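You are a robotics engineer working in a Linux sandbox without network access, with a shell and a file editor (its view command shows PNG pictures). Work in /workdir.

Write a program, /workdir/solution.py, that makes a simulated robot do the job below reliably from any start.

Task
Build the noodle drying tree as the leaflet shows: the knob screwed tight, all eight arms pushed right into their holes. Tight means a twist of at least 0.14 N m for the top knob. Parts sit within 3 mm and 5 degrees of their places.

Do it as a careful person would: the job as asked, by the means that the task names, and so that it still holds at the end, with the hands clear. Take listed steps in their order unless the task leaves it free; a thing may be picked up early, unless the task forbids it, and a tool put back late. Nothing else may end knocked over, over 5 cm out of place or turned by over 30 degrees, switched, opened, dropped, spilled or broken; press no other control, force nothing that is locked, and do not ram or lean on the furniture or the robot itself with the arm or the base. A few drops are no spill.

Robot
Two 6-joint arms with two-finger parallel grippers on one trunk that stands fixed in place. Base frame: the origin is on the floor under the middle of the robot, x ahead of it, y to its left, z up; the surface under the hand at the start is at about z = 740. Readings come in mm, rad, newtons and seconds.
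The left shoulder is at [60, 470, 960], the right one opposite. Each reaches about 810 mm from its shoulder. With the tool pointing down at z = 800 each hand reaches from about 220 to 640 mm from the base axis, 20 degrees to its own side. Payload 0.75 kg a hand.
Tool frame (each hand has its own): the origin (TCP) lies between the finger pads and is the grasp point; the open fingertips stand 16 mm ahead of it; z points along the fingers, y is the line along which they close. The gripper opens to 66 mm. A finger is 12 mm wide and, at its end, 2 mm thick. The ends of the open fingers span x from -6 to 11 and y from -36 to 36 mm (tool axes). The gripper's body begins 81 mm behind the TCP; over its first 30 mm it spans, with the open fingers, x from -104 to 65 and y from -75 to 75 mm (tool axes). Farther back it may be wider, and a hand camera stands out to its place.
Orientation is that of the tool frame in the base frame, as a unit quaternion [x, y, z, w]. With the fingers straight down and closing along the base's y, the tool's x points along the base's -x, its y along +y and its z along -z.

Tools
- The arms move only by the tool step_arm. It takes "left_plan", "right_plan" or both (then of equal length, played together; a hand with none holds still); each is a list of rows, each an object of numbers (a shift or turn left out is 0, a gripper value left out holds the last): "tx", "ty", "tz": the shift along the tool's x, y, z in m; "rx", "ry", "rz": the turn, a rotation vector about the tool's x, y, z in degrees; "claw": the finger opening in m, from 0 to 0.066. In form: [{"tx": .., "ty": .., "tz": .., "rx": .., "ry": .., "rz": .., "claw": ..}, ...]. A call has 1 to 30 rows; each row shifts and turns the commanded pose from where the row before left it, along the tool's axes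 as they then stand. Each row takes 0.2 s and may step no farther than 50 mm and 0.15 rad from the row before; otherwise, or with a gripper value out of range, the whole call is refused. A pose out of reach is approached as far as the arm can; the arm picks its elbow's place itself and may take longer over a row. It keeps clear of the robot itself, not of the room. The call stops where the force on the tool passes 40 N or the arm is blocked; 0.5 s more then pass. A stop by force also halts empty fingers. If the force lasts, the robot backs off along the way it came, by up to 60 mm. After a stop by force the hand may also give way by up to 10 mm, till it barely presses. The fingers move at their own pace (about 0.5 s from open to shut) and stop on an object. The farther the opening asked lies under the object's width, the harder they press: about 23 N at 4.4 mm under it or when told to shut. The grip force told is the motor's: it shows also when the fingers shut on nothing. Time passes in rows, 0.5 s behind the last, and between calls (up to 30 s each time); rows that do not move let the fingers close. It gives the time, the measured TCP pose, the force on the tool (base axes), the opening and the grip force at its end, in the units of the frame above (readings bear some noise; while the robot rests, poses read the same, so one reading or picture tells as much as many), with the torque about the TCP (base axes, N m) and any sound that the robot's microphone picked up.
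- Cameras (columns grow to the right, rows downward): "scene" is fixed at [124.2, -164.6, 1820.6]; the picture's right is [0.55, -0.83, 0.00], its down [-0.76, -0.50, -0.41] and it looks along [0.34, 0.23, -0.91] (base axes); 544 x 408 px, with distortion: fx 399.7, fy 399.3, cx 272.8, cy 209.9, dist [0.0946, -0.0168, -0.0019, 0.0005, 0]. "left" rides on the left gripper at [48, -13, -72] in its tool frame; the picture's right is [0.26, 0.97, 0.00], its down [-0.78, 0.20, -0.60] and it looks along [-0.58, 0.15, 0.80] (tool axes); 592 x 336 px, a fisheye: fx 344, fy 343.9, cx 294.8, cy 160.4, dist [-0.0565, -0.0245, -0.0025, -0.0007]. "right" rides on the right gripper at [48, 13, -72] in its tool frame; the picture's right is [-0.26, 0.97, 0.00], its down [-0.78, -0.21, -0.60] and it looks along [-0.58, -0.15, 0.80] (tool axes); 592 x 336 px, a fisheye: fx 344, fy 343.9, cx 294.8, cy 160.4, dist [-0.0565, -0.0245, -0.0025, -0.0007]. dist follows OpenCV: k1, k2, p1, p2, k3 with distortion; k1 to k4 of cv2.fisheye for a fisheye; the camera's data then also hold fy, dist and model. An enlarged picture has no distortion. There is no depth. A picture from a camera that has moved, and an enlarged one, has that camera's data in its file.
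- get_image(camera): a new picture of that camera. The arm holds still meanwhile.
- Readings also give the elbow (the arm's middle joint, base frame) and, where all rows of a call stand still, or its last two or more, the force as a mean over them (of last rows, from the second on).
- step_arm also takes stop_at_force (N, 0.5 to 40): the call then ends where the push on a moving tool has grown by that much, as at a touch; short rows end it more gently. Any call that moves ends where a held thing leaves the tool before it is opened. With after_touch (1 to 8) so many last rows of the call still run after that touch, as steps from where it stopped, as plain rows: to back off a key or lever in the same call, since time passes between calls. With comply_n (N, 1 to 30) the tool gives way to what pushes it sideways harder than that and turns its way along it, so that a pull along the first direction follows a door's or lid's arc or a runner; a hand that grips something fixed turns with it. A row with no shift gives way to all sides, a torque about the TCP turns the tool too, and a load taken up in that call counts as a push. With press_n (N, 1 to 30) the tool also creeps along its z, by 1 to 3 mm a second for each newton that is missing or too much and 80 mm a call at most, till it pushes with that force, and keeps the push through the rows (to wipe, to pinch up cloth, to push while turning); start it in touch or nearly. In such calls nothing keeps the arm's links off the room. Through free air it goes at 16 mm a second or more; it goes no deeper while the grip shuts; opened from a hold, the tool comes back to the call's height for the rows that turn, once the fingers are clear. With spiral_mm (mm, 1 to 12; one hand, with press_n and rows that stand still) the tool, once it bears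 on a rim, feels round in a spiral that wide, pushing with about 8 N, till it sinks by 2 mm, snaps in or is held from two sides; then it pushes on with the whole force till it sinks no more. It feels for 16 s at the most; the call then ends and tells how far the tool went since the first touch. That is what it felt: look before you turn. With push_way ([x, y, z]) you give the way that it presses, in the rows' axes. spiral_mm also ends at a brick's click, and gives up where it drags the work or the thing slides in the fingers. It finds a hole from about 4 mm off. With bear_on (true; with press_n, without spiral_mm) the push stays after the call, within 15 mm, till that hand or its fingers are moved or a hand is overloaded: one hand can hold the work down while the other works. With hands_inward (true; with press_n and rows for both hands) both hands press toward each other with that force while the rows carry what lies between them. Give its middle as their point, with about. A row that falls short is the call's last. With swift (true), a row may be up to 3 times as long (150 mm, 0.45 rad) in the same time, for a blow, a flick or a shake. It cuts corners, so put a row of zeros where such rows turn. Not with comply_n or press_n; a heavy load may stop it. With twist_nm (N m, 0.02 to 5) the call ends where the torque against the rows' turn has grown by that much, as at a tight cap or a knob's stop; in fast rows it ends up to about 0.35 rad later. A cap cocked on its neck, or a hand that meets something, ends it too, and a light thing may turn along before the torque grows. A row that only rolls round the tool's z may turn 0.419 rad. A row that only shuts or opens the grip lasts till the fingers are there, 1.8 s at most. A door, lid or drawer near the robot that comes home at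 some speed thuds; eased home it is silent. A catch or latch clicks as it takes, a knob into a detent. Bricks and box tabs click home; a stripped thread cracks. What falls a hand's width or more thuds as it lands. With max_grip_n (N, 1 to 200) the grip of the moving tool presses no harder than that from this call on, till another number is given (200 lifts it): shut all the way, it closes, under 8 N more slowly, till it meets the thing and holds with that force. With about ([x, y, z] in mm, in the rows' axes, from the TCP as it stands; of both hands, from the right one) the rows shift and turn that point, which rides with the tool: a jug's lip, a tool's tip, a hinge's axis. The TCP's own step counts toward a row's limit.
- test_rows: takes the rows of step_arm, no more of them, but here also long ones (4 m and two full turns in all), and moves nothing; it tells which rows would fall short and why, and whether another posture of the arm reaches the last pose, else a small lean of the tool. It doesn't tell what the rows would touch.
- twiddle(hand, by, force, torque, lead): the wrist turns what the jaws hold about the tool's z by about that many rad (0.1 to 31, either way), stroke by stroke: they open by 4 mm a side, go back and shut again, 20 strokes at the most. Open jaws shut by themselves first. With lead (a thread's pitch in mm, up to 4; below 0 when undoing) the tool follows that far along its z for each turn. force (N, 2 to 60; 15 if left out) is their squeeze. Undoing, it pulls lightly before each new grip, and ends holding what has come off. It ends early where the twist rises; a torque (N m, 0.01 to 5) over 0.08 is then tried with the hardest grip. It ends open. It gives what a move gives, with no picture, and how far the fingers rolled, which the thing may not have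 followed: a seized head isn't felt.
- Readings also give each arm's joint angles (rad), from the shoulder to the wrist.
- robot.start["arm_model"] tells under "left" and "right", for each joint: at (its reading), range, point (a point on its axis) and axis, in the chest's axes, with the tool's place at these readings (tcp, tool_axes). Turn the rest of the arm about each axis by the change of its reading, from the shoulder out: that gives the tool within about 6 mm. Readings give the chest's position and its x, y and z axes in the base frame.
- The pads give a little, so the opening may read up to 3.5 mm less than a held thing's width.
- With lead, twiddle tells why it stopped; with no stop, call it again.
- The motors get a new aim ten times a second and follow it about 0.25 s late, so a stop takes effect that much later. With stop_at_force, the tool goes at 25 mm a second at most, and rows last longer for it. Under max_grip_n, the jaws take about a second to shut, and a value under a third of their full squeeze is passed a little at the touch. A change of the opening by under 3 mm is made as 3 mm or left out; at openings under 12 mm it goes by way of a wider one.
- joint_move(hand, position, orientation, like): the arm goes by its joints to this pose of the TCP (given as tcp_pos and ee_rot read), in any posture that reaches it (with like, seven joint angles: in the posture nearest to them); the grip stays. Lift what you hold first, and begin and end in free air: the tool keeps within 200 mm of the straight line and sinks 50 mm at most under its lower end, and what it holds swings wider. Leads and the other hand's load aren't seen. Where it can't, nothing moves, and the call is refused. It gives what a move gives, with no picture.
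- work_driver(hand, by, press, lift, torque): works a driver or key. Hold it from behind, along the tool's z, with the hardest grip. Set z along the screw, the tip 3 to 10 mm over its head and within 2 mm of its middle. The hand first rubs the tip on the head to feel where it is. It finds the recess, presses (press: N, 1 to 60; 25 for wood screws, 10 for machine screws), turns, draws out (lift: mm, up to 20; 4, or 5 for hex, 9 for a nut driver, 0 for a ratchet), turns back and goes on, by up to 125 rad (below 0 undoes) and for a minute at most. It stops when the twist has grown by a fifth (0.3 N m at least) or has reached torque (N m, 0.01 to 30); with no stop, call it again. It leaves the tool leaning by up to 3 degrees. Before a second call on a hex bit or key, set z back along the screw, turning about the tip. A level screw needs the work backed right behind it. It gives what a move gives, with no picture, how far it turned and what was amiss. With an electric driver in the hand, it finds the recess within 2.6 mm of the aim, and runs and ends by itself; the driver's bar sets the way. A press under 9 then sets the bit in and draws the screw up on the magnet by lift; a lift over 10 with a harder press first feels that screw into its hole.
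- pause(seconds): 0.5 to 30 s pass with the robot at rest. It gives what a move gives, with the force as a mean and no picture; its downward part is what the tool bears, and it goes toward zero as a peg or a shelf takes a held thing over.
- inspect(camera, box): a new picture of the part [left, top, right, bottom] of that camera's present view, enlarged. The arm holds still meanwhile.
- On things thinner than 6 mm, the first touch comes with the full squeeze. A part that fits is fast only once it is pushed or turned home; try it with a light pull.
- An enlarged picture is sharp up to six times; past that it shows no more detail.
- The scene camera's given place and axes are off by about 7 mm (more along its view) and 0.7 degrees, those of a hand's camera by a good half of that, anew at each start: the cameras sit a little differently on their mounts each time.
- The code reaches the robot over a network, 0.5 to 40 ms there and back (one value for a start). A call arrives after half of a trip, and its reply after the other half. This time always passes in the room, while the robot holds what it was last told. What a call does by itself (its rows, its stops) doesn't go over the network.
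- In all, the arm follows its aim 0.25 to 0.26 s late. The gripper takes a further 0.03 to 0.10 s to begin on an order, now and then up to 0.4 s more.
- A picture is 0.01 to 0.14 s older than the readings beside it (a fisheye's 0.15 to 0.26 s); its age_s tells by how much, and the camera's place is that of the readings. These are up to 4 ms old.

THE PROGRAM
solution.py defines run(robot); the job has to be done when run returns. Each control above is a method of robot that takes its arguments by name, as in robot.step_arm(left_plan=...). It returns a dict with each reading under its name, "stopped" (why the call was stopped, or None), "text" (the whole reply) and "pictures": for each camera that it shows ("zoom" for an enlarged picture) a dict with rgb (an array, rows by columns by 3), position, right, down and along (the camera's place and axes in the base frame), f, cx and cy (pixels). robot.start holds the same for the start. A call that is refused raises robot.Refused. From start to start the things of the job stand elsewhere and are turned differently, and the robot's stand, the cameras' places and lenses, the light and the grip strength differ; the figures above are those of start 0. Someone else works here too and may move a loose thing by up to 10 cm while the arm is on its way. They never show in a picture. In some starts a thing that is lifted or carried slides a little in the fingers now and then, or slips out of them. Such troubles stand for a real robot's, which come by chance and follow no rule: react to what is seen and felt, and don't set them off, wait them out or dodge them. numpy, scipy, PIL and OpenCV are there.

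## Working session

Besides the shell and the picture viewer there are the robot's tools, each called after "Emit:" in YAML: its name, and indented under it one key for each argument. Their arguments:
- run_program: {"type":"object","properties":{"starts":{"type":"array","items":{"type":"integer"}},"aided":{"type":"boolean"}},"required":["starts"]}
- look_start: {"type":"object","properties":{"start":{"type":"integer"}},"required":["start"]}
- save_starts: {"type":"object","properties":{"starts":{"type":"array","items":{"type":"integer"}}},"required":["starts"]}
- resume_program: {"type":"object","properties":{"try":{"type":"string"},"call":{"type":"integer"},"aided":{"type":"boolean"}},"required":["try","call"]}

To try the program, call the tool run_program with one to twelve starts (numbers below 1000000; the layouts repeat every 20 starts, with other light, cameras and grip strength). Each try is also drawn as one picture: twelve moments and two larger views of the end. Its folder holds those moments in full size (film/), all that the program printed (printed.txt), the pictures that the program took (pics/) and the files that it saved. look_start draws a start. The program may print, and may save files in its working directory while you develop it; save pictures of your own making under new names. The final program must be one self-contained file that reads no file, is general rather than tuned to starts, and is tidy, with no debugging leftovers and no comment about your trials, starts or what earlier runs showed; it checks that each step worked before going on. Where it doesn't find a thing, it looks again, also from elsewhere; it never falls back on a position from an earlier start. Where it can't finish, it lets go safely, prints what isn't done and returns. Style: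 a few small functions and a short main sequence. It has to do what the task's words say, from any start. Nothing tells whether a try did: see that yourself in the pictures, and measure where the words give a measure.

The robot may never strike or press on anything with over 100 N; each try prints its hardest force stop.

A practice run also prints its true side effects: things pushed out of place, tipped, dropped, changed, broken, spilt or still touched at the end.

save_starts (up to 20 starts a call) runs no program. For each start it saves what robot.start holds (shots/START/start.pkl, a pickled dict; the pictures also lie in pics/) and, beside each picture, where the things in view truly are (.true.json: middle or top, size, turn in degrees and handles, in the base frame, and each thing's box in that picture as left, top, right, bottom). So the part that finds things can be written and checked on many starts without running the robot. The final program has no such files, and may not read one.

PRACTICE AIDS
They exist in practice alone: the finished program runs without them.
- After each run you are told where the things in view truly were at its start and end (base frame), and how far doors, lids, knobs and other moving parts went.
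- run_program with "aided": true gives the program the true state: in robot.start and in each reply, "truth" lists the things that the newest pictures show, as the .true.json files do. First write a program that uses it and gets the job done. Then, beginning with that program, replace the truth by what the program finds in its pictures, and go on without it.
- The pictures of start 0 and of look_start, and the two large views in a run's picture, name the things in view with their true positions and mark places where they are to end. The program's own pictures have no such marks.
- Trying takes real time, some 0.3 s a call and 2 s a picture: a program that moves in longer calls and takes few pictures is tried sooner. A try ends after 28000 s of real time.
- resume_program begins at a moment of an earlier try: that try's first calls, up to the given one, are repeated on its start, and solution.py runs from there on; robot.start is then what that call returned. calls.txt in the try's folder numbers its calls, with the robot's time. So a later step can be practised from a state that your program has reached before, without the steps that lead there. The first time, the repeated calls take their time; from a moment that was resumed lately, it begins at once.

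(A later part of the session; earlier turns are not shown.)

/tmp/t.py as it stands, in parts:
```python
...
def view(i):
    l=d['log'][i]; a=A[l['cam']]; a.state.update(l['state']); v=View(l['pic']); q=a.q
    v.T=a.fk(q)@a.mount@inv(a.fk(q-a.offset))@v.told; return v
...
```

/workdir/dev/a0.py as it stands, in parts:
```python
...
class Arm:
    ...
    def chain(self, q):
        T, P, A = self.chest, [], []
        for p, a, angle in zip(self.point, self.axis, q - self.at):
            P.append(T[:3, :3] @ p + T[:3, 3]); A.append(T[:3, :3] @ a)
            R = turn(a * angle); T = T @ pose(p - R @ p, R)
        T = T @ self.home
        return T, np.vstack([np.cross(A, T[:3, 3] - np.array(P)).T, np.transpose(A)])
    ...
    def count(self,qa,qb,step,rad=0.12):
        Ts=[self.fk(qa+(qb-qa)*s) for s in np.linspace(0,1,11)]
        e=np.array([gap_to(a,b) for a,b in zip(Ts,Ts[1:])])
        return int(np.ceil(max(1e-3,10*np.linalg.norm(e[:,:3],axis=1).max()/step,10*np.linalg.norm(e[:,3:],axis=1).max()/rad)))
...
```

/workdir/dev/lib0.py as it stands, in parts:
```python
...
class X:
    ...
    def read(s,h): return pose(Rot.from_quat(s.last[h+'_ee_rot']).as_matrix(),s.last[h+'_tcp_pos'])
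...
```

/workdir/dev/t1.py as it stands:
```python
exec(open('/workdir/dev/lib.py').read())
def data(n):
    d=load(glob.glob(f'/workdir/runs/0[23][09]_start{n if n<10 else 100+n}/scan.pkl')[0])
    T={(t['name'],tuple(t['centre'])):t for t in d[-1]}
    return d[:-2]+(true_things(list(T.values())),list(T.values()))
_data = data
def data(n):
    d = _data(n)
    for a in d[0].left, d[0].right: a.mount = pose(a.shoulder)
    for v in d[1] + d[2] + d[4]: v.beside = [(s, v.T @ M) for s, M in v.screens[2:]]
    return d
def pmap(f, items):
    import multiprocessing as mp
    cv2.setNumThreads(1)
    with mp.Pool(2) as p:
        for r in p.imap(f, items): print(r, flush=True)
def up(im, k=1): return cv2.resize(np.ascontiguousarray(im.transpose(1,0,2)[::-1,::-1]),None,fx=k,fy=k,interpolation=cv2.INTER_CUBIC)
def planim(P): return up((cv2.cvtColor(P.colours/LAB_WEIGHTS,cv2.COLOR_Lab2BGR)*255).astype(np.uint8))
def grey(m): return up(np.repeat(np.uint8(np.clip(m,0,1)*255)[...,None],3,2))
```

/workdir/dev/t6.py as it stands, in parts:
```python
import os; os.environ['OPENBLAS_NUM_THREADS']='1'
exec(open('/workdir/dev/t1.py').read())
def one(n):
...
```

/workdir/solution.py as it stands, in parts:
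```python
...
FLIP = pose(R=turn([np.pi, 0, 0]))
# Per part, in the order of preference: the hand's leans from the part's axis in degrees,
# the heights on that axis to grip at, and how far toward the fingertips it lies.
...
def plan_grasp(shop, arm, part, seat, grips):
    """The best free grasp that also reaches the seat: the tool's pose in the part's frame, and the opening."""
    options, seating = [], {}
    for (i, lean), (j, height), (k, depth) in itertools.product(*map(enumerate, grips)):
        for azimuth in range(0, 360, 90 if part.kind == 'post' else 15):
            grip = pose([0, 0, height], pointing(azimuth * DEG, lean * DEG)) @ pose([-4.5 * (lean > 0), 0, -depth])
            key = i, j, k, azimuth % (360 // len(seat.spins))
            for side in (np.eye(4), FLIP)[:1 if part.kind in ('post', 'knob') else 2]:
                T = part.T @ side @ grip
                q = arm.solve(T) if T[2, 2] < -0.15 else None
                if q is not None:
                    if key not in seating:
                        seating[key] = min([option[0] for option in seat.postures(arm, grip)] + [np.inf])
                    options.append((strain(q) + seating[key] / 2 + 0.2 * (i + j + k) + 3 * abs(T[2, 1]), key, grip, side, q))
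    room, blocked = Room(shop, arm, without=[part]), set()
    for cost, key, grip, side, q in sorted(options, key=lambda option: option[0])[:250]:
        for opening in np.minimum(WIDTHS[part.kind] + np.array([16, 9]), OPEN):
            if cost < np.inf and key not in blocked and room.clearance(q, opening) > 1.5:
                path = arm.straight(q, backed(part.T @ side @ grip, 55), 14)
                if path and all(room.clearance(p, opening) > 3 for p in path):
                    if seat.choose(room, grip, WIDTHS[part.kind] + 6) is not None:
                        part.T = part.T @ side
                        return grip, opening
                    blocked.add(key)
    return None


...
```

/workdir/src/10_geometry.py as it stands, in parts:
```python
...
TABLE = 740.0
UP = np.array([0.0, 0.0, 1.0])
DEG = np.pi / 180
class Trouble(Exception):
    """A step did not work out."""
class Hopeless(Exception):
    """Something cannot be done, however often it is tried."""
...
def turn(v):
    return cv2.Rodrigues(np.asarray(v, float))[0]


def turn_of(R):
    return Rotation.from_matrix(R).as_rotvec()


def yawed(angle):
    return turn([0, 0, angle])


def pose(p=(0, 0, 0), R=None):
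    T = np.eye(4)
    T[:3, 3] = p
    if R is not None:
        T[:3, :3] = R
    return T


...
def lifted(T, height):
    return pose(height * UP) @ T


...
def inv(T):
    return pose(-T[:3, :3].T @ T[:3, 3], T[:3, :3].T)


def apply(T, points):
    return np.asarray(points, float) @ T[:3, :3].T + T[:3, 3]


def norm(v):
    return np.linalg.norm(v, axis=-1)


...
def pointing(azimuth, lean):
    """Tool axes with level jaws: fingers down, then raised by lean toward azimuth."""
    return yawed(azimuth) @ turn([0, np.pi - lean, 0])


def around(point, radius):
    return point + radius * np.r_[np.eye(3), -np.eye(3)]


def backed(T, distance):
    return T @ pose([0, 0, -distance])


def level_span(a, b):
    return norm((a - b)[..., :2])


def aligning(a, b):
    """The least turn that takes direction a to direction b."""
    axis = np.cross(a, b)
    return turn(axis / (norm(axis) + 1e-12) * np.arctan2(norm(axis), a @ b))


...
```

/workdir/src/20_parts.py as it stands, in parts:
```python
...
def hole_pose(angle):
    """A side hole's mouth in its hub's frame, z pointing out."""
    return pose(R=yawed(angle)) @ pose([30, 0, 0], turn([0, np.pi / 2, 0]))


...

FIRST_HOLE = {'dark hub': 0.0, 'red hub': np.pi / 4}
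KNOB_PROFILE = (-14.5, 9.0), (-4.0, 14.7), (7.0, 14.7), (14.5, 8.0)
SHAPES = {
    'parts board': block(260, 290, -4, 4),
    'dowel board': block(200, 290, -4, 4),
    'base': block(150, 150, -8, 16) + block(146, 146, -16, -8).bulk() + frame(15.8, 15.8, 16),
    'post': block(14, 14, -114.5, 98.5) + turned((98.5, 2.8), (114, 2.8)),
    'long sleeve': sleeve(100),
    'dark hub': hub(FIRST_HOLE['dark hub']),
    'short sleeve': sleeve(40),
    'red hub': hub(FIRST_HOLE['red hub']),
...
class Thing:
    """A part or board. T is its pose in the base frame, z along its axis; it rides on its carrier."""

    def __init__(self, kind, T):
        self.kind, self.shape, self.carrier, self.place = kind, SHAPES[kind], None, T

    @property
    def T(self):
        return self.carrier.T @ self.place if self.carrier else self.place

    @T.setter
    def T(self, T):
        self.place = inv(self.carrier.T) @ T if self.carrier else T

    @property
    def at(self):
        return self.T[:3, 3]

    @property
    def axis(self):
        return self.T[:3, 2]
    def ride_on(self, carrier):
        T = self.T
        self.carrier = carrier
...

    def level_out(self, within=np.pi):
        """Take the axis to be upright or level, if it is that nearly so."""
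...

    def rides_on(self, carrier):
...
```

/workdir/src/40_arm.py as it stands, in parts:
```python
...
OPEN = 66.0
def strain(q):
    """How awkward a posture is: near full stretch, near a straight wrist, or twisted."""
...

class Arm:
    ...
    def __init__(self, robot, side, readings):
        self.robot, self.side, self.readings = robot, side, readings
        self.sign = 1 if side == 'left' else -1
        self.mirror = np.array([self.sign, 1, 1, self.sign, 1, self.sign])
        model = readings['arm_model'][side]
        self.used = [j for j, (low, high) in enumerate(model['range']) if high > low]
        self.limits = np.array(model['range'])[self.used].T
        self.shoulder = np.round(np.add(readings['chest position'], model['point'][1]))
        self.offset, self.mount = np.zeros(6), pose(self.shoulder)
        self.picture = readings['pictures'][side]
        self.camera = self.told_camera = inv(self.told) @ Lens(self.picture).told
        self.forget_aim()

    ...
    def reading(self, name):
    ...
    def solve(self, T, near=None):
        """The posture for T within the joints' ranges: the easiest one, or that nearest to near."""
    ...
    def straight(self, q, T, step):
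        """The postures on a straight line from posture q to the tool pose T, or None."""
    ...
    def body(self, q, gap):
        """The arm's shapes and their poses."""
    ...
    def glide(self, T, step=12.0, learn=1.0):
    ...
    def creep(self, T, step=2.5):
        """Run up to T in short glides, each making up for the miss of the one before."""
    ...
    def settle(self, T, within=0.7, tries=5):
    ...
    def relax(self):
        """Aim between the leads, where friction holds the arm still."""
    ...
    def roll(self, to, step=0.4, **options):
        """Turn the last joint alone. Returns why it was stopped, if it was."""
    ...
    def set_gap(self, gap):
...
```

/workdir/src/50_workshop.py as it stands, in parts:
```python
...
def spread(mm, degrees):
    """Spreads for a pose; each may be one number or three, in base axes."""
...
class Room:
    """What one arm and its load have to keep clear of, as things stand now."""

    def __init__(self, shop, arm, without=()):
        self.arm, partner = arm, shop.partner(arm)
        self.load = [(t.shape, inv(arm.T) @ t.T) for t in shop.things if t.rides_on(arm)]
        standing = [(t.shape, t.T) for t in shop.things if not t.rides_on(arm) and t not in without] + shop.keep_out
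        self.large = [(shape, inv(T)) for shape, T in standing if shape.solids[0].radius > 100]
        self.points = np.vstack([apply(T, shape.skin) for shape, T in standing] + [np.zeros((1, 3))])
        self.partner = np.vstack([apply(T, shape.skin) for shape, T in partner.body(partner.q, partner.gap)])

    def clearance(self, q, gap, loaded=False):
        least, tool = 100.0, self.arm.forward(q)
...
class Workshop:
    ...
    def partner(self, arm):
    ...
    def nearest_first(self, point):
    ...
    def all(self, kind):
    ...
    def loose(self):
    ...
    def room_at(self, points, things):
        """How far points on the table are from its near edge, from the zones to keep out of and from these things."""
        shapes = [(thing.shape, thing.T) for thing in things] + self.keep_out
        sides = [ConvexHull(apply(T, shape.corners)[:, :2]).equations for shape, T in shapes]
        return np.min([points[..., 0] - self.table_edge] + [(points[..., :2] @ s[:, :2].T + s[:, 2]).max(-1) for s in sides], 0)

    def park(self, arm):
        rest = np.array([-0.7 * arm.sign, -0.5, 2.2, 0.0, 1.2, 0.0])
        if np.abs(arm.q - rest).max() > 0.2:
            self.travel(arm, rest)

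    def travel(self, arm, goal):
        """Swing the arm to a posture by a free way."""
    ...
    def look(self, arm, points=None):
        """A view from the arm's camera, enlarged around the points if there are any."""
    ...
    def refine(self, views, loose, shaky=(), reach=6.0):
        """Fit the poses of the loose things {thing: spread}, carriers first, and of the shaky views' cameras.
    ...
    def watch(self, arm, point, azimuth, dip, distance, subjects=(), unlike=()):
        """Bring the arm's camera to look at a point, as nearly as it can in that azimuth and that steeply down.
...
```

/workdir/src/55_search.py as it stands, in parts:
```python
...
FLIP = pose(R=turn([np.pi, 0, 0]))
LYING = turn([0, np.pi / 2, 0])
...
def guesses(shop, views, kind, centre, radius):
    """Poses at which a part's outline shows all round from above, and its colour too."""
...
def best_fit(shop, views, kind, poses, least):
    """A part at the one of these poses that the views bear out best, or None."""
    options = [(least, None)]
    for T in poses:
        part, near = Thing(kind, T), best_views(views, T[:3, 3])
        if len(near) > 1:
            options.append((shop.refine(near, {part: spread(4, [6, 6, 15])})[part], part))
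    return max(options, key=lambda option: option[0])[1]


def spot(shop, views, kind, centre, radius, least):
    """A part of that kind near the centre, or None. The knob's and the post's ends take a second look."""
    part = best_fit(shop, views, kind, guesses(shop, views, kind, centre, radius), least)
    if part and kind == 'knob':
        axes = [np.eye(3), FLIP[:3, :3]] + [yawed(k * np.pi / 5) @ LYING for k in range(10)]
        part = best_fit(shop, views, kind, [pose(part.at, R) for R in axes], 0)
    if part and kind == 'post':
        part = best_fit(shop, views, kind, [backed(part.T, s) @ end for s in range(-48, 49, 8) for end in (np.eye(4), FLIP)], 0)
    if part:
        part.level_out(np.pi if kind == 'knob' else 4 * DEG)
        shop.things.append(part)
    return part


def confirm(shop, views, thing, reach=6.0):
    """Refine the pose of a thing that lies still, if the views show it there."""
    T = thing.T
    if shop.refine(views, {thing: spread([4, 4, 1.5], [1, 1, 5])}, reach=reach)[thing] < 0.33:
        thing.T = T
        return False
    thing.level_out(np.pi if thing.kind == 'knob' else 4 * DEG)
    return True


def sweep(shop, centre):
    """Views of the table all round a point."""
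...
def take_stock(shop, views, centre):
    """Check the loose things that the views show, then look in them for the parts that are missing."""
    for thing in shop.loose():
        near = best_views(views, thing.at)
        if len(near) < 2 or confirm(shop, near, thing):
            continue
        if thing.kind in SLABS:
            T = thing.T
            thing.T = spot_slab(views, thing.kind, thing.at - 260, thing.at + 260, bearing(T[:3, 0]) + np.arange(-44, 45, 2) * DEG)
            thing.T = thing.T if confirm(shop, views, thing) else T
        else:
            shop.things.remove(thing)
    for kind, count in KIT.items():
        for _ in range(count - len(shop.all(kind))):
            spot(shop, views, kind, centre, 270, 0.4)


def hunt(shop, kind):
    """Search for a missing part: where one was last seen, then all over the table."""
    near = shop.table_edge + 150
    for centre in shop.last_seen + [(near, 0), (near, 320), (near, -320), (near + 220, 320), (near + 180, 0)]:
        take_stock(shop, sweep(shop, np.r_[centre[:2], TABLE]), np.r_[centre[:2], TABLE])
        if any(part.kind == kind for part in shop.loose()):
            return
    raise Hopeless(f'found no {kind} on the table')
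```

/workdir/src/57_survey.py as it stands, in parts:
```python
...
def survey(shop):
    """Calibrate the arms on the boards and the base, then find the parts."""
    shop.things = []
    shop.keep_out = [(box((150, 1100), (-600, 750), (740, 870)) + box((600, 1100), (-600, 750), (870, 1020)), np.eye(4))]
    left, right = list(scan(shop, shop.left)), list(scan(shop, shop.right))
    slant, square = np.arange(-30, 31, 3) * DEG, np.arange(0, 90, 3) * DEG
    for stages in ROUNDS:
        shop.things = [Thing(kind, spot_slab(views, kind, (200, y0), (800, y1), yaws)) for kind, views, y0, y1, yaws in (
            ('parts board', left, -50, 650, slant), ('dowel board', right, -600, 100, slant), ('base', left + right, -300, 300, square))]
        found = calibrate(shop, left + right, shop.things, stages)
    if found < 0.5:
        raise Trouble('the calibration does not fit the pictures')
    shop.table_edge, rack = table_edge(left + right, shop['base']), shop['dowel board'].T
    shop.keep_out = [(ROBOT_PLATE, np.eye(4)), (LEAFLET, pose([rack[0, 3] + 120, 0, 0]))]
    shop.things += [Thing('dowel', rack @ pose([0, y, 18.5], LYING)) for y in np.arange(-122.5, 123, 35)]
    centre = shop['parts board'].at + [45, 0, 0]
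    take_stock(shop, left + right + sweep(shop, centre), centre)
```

View /tmp/a.png

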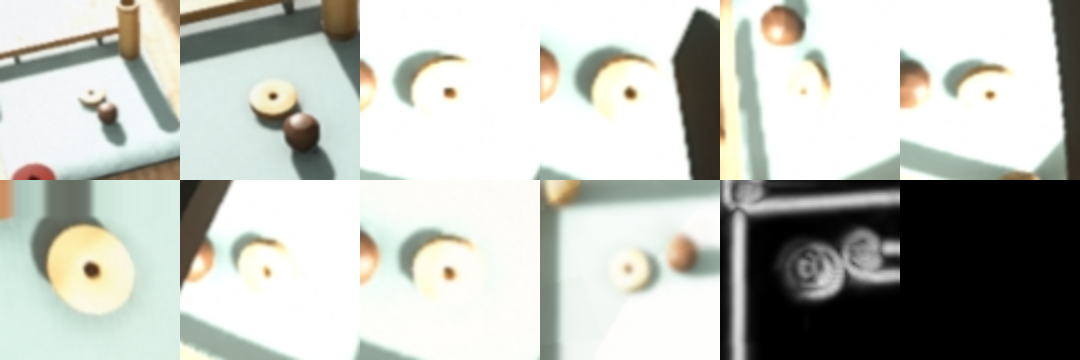

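```bash
cd /workdir; python3 - <<'E'
def sub(f,a,b,n=1):
    s=open(f).read(); assert s.count(a)>=1,(f,a); open(f,'w').write(s.replace(a,b) if n==0 else s.replace(a,b,n))
sub('src/20_parts.py','''    """A part or board. T is its pose in the base frame, z along its axis; it rides on its carrier."""

    def __init__(self, kind, T):
        self.kind, self.shape, self.carrier, self.place = kind, SHAPES[kind], None, T
''','''    """A part or board. T is its pose in the base frame, z along its axis; it rides on its carrier.

    One that is not sure has been seen from afar only.
    """

    def __init__(self, kind, T, sure=True):
        self.kind, self.shape, self.carrier, self.place, self.sure = kind, SHAPES[kind], None, T, sure

    @property
    def corners(self):
        return apply(self.T, self.shape.corners)
''')
sub('src/57_survey.py',"    centre = shop['parts board'].at","    shop.things += [Thing('post', shop['parts board'].T @ pose([3, 115, 21], LYING))]\n    centre = shop['parts board'].at")
f='src/55_search.py'
sub(f,"part, near = Thing(kind, T), best_views","part, near = Thing(kind, T, sure=False), best_views")
sub(f,'''def spot(shop, views, kind, centre, radius, least):
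    """A part of that kind near the centre, or None. The knob's and the post's ends take a second look."""
    part = best_fit(shop, views, kind, guesses(shop, views, kind, centre, radius), least)
''','''def spot(shop, views, kind, poses, least):
    """Add the part that is at one of these poses, if any is. The knob's and the post's ends take a second look."""
    part = best_fit(shop, views, kind, poses, least)
''')
sub(f,"spot(shop, views, kind, centre, 270, 0.4)","spot(shop, views, kind, guesses(shop, views, kind, centre, 270), 0.35)")
sub(f,'''def confirm(shop, views, thing, reach=6.0):''','''def confirm(shop, views, thing, least=0.33, reach=6.0):''')
sub(f,"[thing] < 0.33:","[thing] < least:")
s=open(f).read(); s=s[:s.index('def hunt')]+'''def locate(shop, part):
    """Look closely at a loose part, from three sides if need be. Returns the part as it lies there, or None."""
    arm, views = shop.nearest_first(part.at)[0], []
    shop.park(shop.partner(arm))
    for azimuth, dip in (0, 60), (45, 45), (-45, 45):
        with suppress(Trouble):
            shop.watch(arm, part.at, azimuth, dip, 190 + part.shape.solids[0].radius, [part], views)
            views.append(shop.look(arm, np.vstack([part.corners, around(part.at, 55)])))
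            if part.sure and confirm(shop, views, part, 0.5):
                return part
    shop.things.remove(part)
    seen = spot(shop, views, part.kind, [part.T, *guesses(shop, views, part.kind, part.at, 30)], 0.42)
    if seen:
        seen.sure = True
    elif part.sure:
        shop.last_seen = [part.at]
    else:
        shop.ruled_out.setdefault(part.kind, []).append(part.at)
    return seen


def find(shop, kind):
    """A loose part of that kind: one that is known, else one near the last place, else one anywhere on the table."""
    def known():
        parts = sorted((part for part in shop.loose() if part.kind == kind), key=lambda part: -part.at[1])
        return locate(shop, parts[0]) if parts else None

    if part := known():
        return part
    near = shop.table_edge + 150
    for centre in shop.last_seen + [(near, 0), (near, 320), (near, -320), (near + 220, 320), (near + 180, 0)]:
        centre = np.r_[centre[:2], TABLE]
        views = sweep(shop, centre)
        for _ in range(2):
            take_stock(shop, views, centre)
            if part := known():
                return part
    raise Hopeless(f'found no {kind} on the table')
'''
open(f,'w').write(s)
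f='src/50_workshop.py'
sub(f,'''    """What one arm and its load have to keep clear of, as things stand now."""

    def __init__(self, shop, arm, without=()):
''','''    """What one arm and its load have to keep clear of as things stand now, or once it is alone."""

    def __init__(self, shop, arm, without=(), alone=False):
''')
sub(f,"partner.body(partner.q, partner.gap)])\n\n    def clearance","partner.body(partner.rest if alone else partner.q, partner.gap)])\n\n    def clearance")
sub(f,'''        rest = np.array([-0.7 * arm.sign, -0.5, 2.2, 0.0, 1.2, 0.0])
        if np.abs(arm.q - rest).max() > 0.2:
            self.travel(arm, rest)
''','''        if np.abs(arm.q - arm.rest).max() > 0.2:
            self.travel(arm, arm.rest)
''')
sub(f,"sides = [ConvexHull(apply(T, shape.corners)","sides = [ConvexHull(apply(T, shape.corners)")
sub('src/40_arm.py',"        self.offset, self.mount =","        self.rest = np.array([-0.7 * self.sign, -0.5, 2.2, 0.0, 1.2, 0.0])\n        self.offset, self.mount =")
sub('dev/t1.py',"a.mount = pose(a.shoulder)","a.mount = pose(a.shoulder); a.rest = np.array([-0.7 * a.sign, -0.5, 2.2, 0.0, 1.2, 0.0])")
E
cat > src/60_handle.py <<'E'


# ---------------------------------------------------------------- taking and carrying

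# Per part, in the order of preference: the hand's leans from the part's axis in degrees (below zero with the
# camera toward the part's top), the heights on that axis to grip at, and how far toward the fingertips it lies.
GRIPS = {
    'post': ((68, 76, 84), (-46, -34, -15), (0, 8, 12)),
    'long sleeve': ((55, 65, 75), (20, 32), (0, 6)),
    'dark hub': ((42, 48, 30), (5, 7, 9), (2, 6)),
    'short sleeve': ((45, 55, 65), (4, 10), (0, 6)),
    'red hub': ((25, 35, 15, 45), (4, 6, 8), (2, 6)),
    'washer': ((20, 30, 10), (1.5, 3, 4), (11.5,)),
    'knob': ((0,), (2, 5), (8,)),
    'dowel': ((-60, 60, -75, 75, 90, -90), (20, 0), (7, 12)),
}
PASSING_GRIPS = dict(GRIPS, knob=((48, 35, 0), (0, 2), (8, 11)), dowel=((55, -55, 70, -70), (56, 24), (7, 12)))
WIDTHS = {'post': 14, 'long sleeve': 32, 'short sleeve': 32, 'dark hub': 60, 'red hub': 60, 'washer': 40, 'knob': 29.4, 'dowel': 9}


class Seat:
    """A part's place on its anchor, or in the room. It may go there turned by any multiple of pitch degrees.

    It comes along -z: it is measured at the height hover, and enters its seat at the height entry.
    """

    def __init__(self, kind, anchor, place, entry, hover, pitch, lying=False):
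        self.kind, self.anchor, self.place, self.entry, self.hover, self.pitch = kind, anchor, place, entry, hover, pitch
        turns = [yawed(angle * DEG) for angle in range(0, 360, pitch)]
        self.spins = [a @ LYING @ b for a in turns for b in turns] if lying else turns
        self.spin = self.spins[0]

    def above(self, height):
        return (self.anchor.T if self.anchor else np.eye(4)) @ self.place @ pose([0, 0, height], self.spin)

    def tool(self, part, height):
        return self.above(height) @ inv(part.place)

    def height(self, part):
        return (inv(self.above(0)) @ part.T)[2, 3]

    def engages(self, part):
        """Whether the part is in line with the seat, and no higher than where it hovers."""
        offset = inv(self.above(0)) @ part.T
        return norm(offset[:2, 3]) < 12 and -8 < offset[2, 3] < self.hover + 8 and abs(offset[2, 2]) > 0.95

    def postures(self, arm, grip):
        """The costs, spins and hovering postures with which a part in that grip can be seated, best first."""
        options, spin = [], self.spin
        for self.spin in self.spins:
            high = arm.solve(self.above(self.hover + 4) @ grip)
            low = None if high is None else arm.solve(self.above(0) @ grip)
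            if low is not None:
                upward = max((self.above(0) @ grip)[2, 2] + 0.3, 0)
                options.append((strain(high) + strain(low) + 2 * np.abs(high - low).max() + 3 * upward, self.spin, high))
        self.spin = spin
        return sorted(options, key=lambda option: option[0])

    def choose(self, room, grip):
        """Settle on the best spin for which the hand's way is free; returns the hovering posture or None."""
        for _, self.spin, q in self.postures(room.arm, grip)[:16]:
            path = room.arm.straight(q, self.above(0) @ grip, 25)
            if path and all(room.clearance(p, WIDTHS[self.kind] + 6) > 1 for p in [q] + path):
                return q
        return None


def plan_grasp(shop, arm, part, seat, grips):
    """The best free grasp that also reaches the seat: the tool's pose in the part's frame, and the opening."""
    options, seating = [], {}
    for (i, lean), (j, height), (k, depth) in itertools.product(*map(enumerate, grips)):
        for azimuth in range(0, 360, 90 if part.kind == 'post' else 15):
            grip = pose([0, 0, height], pointing(azimuth * DEG, lean * DEG)) @ pose([-4.5 * (lean != 0), 0, -depth])
            key = i, j, k, azimuth % seat.pitch
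            for side in (np.eye(4), FLIP)[:1 if part.kind in ('post', 'knob') or seat.engages(part) else 2]:
                T = part.T @ side @ grip
                q = arm.solve(T) if T[2, 2] < -0.15 else None
                if q is not None:
                    if key not in seating:
                        seating[key] = min([option[0] for option in seat.postures(arm, grip)] + [np.inf])
                    options.append((strain(q) + seating[key] / 2 + 0.2 * (i + j + k) + 3 * abs(T[2, 1]), key, grip, side, q))
    room, later = (Room(shop, arm, [part], alone) for alone in (part.carrier is not shop.partner(arm), True))
    blocked = set()
    for cost, key, grip, side, q in sorted(options, key=lambda option: option[0])[:400]:
        for opening in np.minimum(WIDTHS[part.kind] + np.array([16, 9]), OPEN):
            if cost < np.inf and key not in blocked and room.clearance(q, opening) > 1.5:
                path = arm.straight(q, backed(part.T @ side @ grip, 55), 14)
                if path and all(room.clearance(p, opening) > 3 for p in path):
                    if seat.choose(later, grip) is not None:
                        part.T = part.T @ side
                        return grip, opening
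                    blocked.add(key)
    return None


def holds(arm, part):
    return abs(arm.gap + 1.5 - WIDTHS[part.kind]) < 3.5


def take(shop, arm, part, grip, opening):
    """Close the hand on a part, after a last look from just before it."""
    arm.set_gap(opening)
    shop.travel(arm, arm.solve(backed(part.T @ grip, 55), arm.solve(part.T @ grip)))
    planned = part.at
    if not confirm(shop, [shop.look(arm, np.vstack([part.corners, around(part.at, 40)]))], part, 0.3, 8):
        raise Trouble(f'the {part.kind} is no longer where it was')
    if norm(part.at - planned) > 7:
        raise Trouble(f'the {part.kind} has moved')
    T = part.T @ grip
    arm.glide(backed(T, 28))
    arm.settle(backed(T, 28), 1.0)
    arm.glide(T, 6)
    arm.settle(T, 0.8, 2)
    arm.set_gap(0)
    if not holds(arm, part):
        let_go(arm, part)
        raise Trouble(f'the fingers did not close on the {part.kind}')
    part.ride_on(arm)


def let_go(arm, part):
    arm.relax()
    arm.set_gap(WIDTHS[part.kind] + 12)
    arm.glide(backed(arm.T, 45), 8)


def carry(shop, arm, part, seat):
    """Bring a held part to hover over its seat. Returns whether the arm reaches it."""
    q = seat.choose(Room(shop, arm, alone=True), inv(part.place))
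    if q is not None:
        shop.park(shop.partner(arm))
        shop.travel(arm, q)
        arm.glide(seat.tool(part, seat.hover), 2)
    return q is not None


def places_to_put_down(shop, kind, taker):
    """Seats on the bare table, the handiest for the taker first."""
    points = np.array([(x, y, TABLE) for x in range(260, 700, 25) for y in range(-500, 560, 25)])
    room = shop.room_at(points, [thing for thing in shop.things if not isinstance(thing.carrier, Arm)])
    half = SHAPES[kind].solids[0].radius
    cost = np.maximum(level_span(points, taker.shoulder), 480) - 2 * np.minimum(room - half, 30)
    for lying in [False, True][kind in ('post', 'dowel'):]:
        height = -SHAPES[kind].corners[:, 0 if lying else 2].min()
        for point in points[np.argsort(cost)][np.sort(cost) < np.inf][room[np.argsort(cost)] > half + 12]:
            yield Seat(kind, None, pose(point + height * UP), 0, 25, 45 if lying else 15, lying)


def meeting_places(shop, giver):
    """Seats in the air behind the tree, where a dowel lies across between the arms."""
    for x, z in (110, 1030), (40, 1060), (-30, 1080):
        yield Seat('dowel', None, pose([shop['post'].at[0] + x, 0, z], turn([-giver.sign * np.pi / 2, 0, 0])), 0, 0, 15)


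def stopovers(shop, arm, seat):
    """Where an arm can leave a part that it cannot bring to its seat."""
    if seat.kind == 'dowel':
        return meeting_places(shop, arm)
    places = places_to_put_down(shop, seat.kind, shop.nearest_first(seat.above(0)[:3, 3])[0])
    return (place for place in places if level_span(place.place[:3, 3], arm.shoulder) < 720)


def fetch(shop, part, seat):
    """Take a part so that it can go to its seat, or else so that it can be passed on."""
    arms = shop.nearest_first(part.at)
    direct = ((arm, seat, GRIPS) for arm in arms)
    passing = ((arm, stop, PASSING_GRIPS) for arm in arms for stop in itertools.islice(stopovers(shop, arm, seat), 0, 60, 4))
    for arm, goal, grips in itertools.chain(direct, passing):
        if grasp := plan_grasp(shop, arm, part, goal, grips[part.kind]):
            shop.park(shop.partner(arm))
            take(shop, arm, part, *grasp)
            if not seat.engages(part):
                arm.glide(lifted(arm.T, 50))
            return
    raise Trouble(f'no hand can take the {part.kind}')


def put_down(shop, arm, part, seats):
    for seat in seats:
        if carry(shop, arm, part, seat):
            arm.glide(seat.tool(part, 6), 4)
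            arm.creep(seat.tool(part, -1.5))
            part.ride_on(None)
            part.sure = False
            return let_go(arm, part)
    raise Trouble(f'no place to put the {part.kind} down')


def hand_over(shop, giver, part, seat):
    taker = shop.partner(giver)
    for meeting in meeting_places(shop, giver):
        if carry(shop, giver, part, meeting) and (grasp := plan_grasp(shop, taker, part, seat, GRIPS[part.kind])):
            giver.relax()
            take(shop, taker, part, *grasp)
            return let_go(giver, part)
    raise Trouble(f'the {part.kind} cannot change hands')
E
cat > src/70_build.py <<'E'


# ---------------------------------------------------------------- building

# For each part of the stack: its middle's height on the post, the height on the post at which it enters, and its pitch.
STACK = {'long sleeve': (-40.5, 98.5, 15), 'dark hub': (21.5, 98.5, 90), 'short sleeve': (53.5, 98.5, 15),
         'red hub': (85.5, 98.5, 90), 'washer': (103.0, 114.5, 15), 'knob': (121.5, 114.5, 15)}
STUD_TOP, HOLE_DEPTH, THREAD_PITCH, STROKE = 114.5, 18.0, 1.0, 2.8


def half_length(kind):
    return -SHAPES[kind].corners[:, 2].min()


def post_seat(shop):
    return Seat('post', shop['base'], pose([0, 0, half_length('post') - 8]), 24, 32, 90)


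def stack_seat(shop, kind):
    middle, entry, pitch = STACK[kind]
    foot = middle - half_length(kind)
    return Seat(kind, shop['post'], pose([0, 0, middle]), entry - foot, STUD_TOP + 6 - foot, pitch)


def dowel_seat(shop, hub, number):
    hole = hole_pose(FIRST_HOLE[hub] + number * np.pi / 2)
    return Seat('dowel', shop[hub], backed(hole, HOLE_DEPTH - half_length('dowel')), HOLE_DEPTH, HOLE_DEPTH + 18, 15)


def play_of_tree(shop, shift):
    """How far the tree may have moved as a whole, and its parts on the post."""
    base, post = shop['base'], next((thing for thing in shop.all('post') if thing.carrier is shop['base']), None)
    if post is None:
        return {base: spread([shift, shift, 1], [0.2, 0.2, 2])}
    post.level_out()
    plays = {'long sleeve': spread([1, 1, 0], 0), 'short sleeve': spread([1, 1, 0], 0), 'washer': spread([0.5, 0.5, 0], 0),
             'dark hub': spread(0, [0, 0, 1]), 'red hub': spread(0, [0, 0, 1]), 'knob': spread([0, 0, 0.5], 0), 'dowel': spread(0, 0)}
    return {post: spread([shift, shift, 1], [0.3, 0.3, 2]), **{t: plays[t.kind] for t in shop.things if t.rides_on(post)}}


def measure(shop, views, shaky, part, seat, shift=3.0):
    """Fit a part and the tree to the views; if they are not where they were expected, search wider."""
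    stood = {thing: thing.place for thing in shop.things}
    for scale in (1, 3):
        for thing, place in stood.items():
            thing.place = place
        found = shop.refine(views, {**play_of_tree(shop, shift * scale), part: spread(shift * scale, 3 * scale)}, shaky, 6 * scale)
        if min(found[part], found[seat.anchor]) > 0.3:
            return
    for thing, place in stood.items():
        thing.place = place
    raise Trouble(f'the {part.kind} or the {seat.anchor.kind} is not seen where it should be')


def outlook(part, seat):
    """The part's leading end, and the points to have in view while it goes in."""
    end = seat.above(seat.hover - half_length(part.kind))[:3, 3]
    return end, np.vstack([around(end, 50), part.corners[norm(part.corners - end) < 160]])


def enter(shop, arm, part, seat):
    """Start a hovering part into its seat, measured by the other hand's camera from two sides."""
    observer, (end, points), views = shop.partner(arm), outlook(part, seat), []
    arm.settle(seat.tool(part, seat.hover), 1.5)
    arm.relax()
    for azimuth, dip in ((25, 50), (-25, 15)) if part.kind == 'dowel' else ((45, 20), (-25, 20)):
        shop.watch(observer, end, azimuth, dip, 240 if part.kind == 'dowel' else 200, [part, *shop.all('post'), shop['base']], views)
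        views.append(shop.look(observer, points))
    measure(shop, views + [shop.look(arm)], views, part, seat)
    if part.kind == 'knob':
        part.T = pose(part.at, aligning(part.axis, -arm.T[:3, 2]) @ part.T[:3, :3])
    arm.settle(seat.tool(part, seat.hover), 1.0, 3)
    arm.creep(seat.tool(part, seat.entry + 2))
    arm.glide(seat.tool(part, seat.entry - (3 if part.kind == 'knob' else 9)), 1.5, 0)
    return views[-1]


def depth_check(shop, arm, part, seat, view):
    """The held part's height over its seat, seen again from where the view was taken."""
    again = shop.look(view.arm, outlook(part, seat)[1])
    again.T = view.T @ inv(view.told) @ again.told
    measure(shop, [again], [], part, seat, 2.0)
    return seat.height(part)


def push_home(shop, arm, part, seat, view):
    if depth_check(shop, arm, part, seat, view) > seat.entry - 4:
        raise Trouble(f'the {part.kind} did not go in')
    for height in [*np.arange(seat.entry - 39, 8, -30), -2.5]:
        arm.glide(seat.tool(part, height), 2 if part.kind == 'dowel' else 5, 0)
    if part.kind == 'dowel':
        for _ in range(2):
            if depth_check(shop, arm, part, seat, view) > 1:
                arm.glide(seat.tool(part, -6), 2, 0)


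def screw_down(arm, knob):
    """Turn the knob stroke by stroke till it resists, then tighten it."""
    for _ in range(9):
        arm.relax()
        start, foot = arm.q[5], arm.T[:3, 3]
        if arm.roll(-STROKE, 0.25, twist_nm=0.2):
            break
        arm.set_gap(WIDTHS['knob'] + 11)
        knob.ride_on(None)
        knob.T = lifted(knob.T, -THREAD_PITCH * (start - arm.q[5]) / (2 * np.pi))
        arm.roll(STROKE)
        arm.settle(pose(foot - THREAD_PITCH * (start + STROKE) / (2 * np.pi) * UP, arm.T[:3, :3]), 0.8, 3)
        arm.relax()
        arm.set_gap(0)
        knob.ride_on(arm)
        if not holds(arm, knob):
            raise Trouble('the knob is no longer between the fingers')
    else:
        raise Trouble('the knob does not get tight')
    arm.roll(arm.command[5] - 0.2, 0.03)
    twist = abs(arm.reading('moment')[2])
    arm.relax()
    arm.roll(arm.command[5] + 0.05, 0.03)
    return twist


def seat_part(shop, arm, part, seat):
    """Put a held part in its seat and let go, or else pass it on."""
    caught = part.kind == 'knob' and seat.engages(part) and seat.height(part) < seat.entry
    if not seat.engages(part):
        if not carry(shop, arm, part, seat):
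            return (hand_over(shop, arm, part, seat) if part.kind == 'dowel'
                    else put_down(shop, arm, part, stopovers(shop, arm, seat)))
    elif not caught:
        seat.spin = min(seat.spins, key=lambda spin: norm(turn_of(part.T[:3, :3].T @ (seat.above(0)[:3, :3] @ seat.spin.T @ spin))))
        arm.glide(seat.tool(part, seat.hover), 5, 0)
    if part.kind != 'knob':
        push_home(shop, arm, part, seat, enter(shop, arm, part, seat))
    else:
        if not caught:
            enter(shop, arm, part, seat)
        seat.tight = screw_down(arm, part) > 0.2
    part.ride_on(seat.anchor)
    let_go(arm, part)


def is_seated(shop, part, seat):
    """Look at a part that has been let go in its seat."""
    point = seat.above(half_length(part.kind) if part.kind in STACK else 30 - half_length(part.kind))[:3, 3]
    arm = shop.nearest_first(point)[0]
    shop.park(shop.partner(arm))
    shop.watch(arm, point, 0, 60 if part.kind == 'dowel' else 30, 260, shop.things)
    part.ride_on(None)
    try:
        measure(shop, [shop.look(arm, np.vstack([part.corners, around(point, 70)]))], [], part, seat)
    except Trouble:
        shop.things.remove(part)
        shop.last_seen = [point]
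        raise
    if not seat.engages(part) or seat.height(part) > 2.0 or (part.kind == 'knob' and not getattr(seat, 'tight', False)):
        return False
    part.ride_on(seat.anchor)
    return True


def recover(shop, seat):
    """After trouble: note what has left a hand, and back empty hands off."""
    for arm in shop.left, shop.right:
        load = next((thing for thing in shop.things if thing.carrier is arm), None)
        if load and not holds(arm, load):
            load.ride_on(None)
            if seat.engages(load) and seat.height(load) < seat.entry:
                load.T = seat.above(0) if load.kind in STACK and load.kind != 'knob' else load.T
            else:
                shop.things.remove(load)
                shop.last_seen = [load.at]
            let_go(arm, load)


def mount(shop, seat, done):
    """Bring a part to its seat, check it there, and try again after any trouble."""
    for _ in range(14):
        try:
            part = next((t for t in shop.all(seat.kind) if isinstance(t.carrier, Arm) or seat.engages(t)), None)
            if part is None:
                fetch(shop, find(shop, seat.kind), seat)
            elif isinstance(part.carrier, Arm):
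                seat_part(shop, part.carrier, part, seat)
            elif is_seated(shop, part, seat):
                return
            else:
                fetch(shop, part, seat)
        except Trouble as trouble:
            print(f'Trying again: {trouble}.')
            with suppress(Trouble):
                recover(shop, seat)
    raise Hopeless(f'the {seat.kind} would not go in its place')
E
```

```text
(no output)
```

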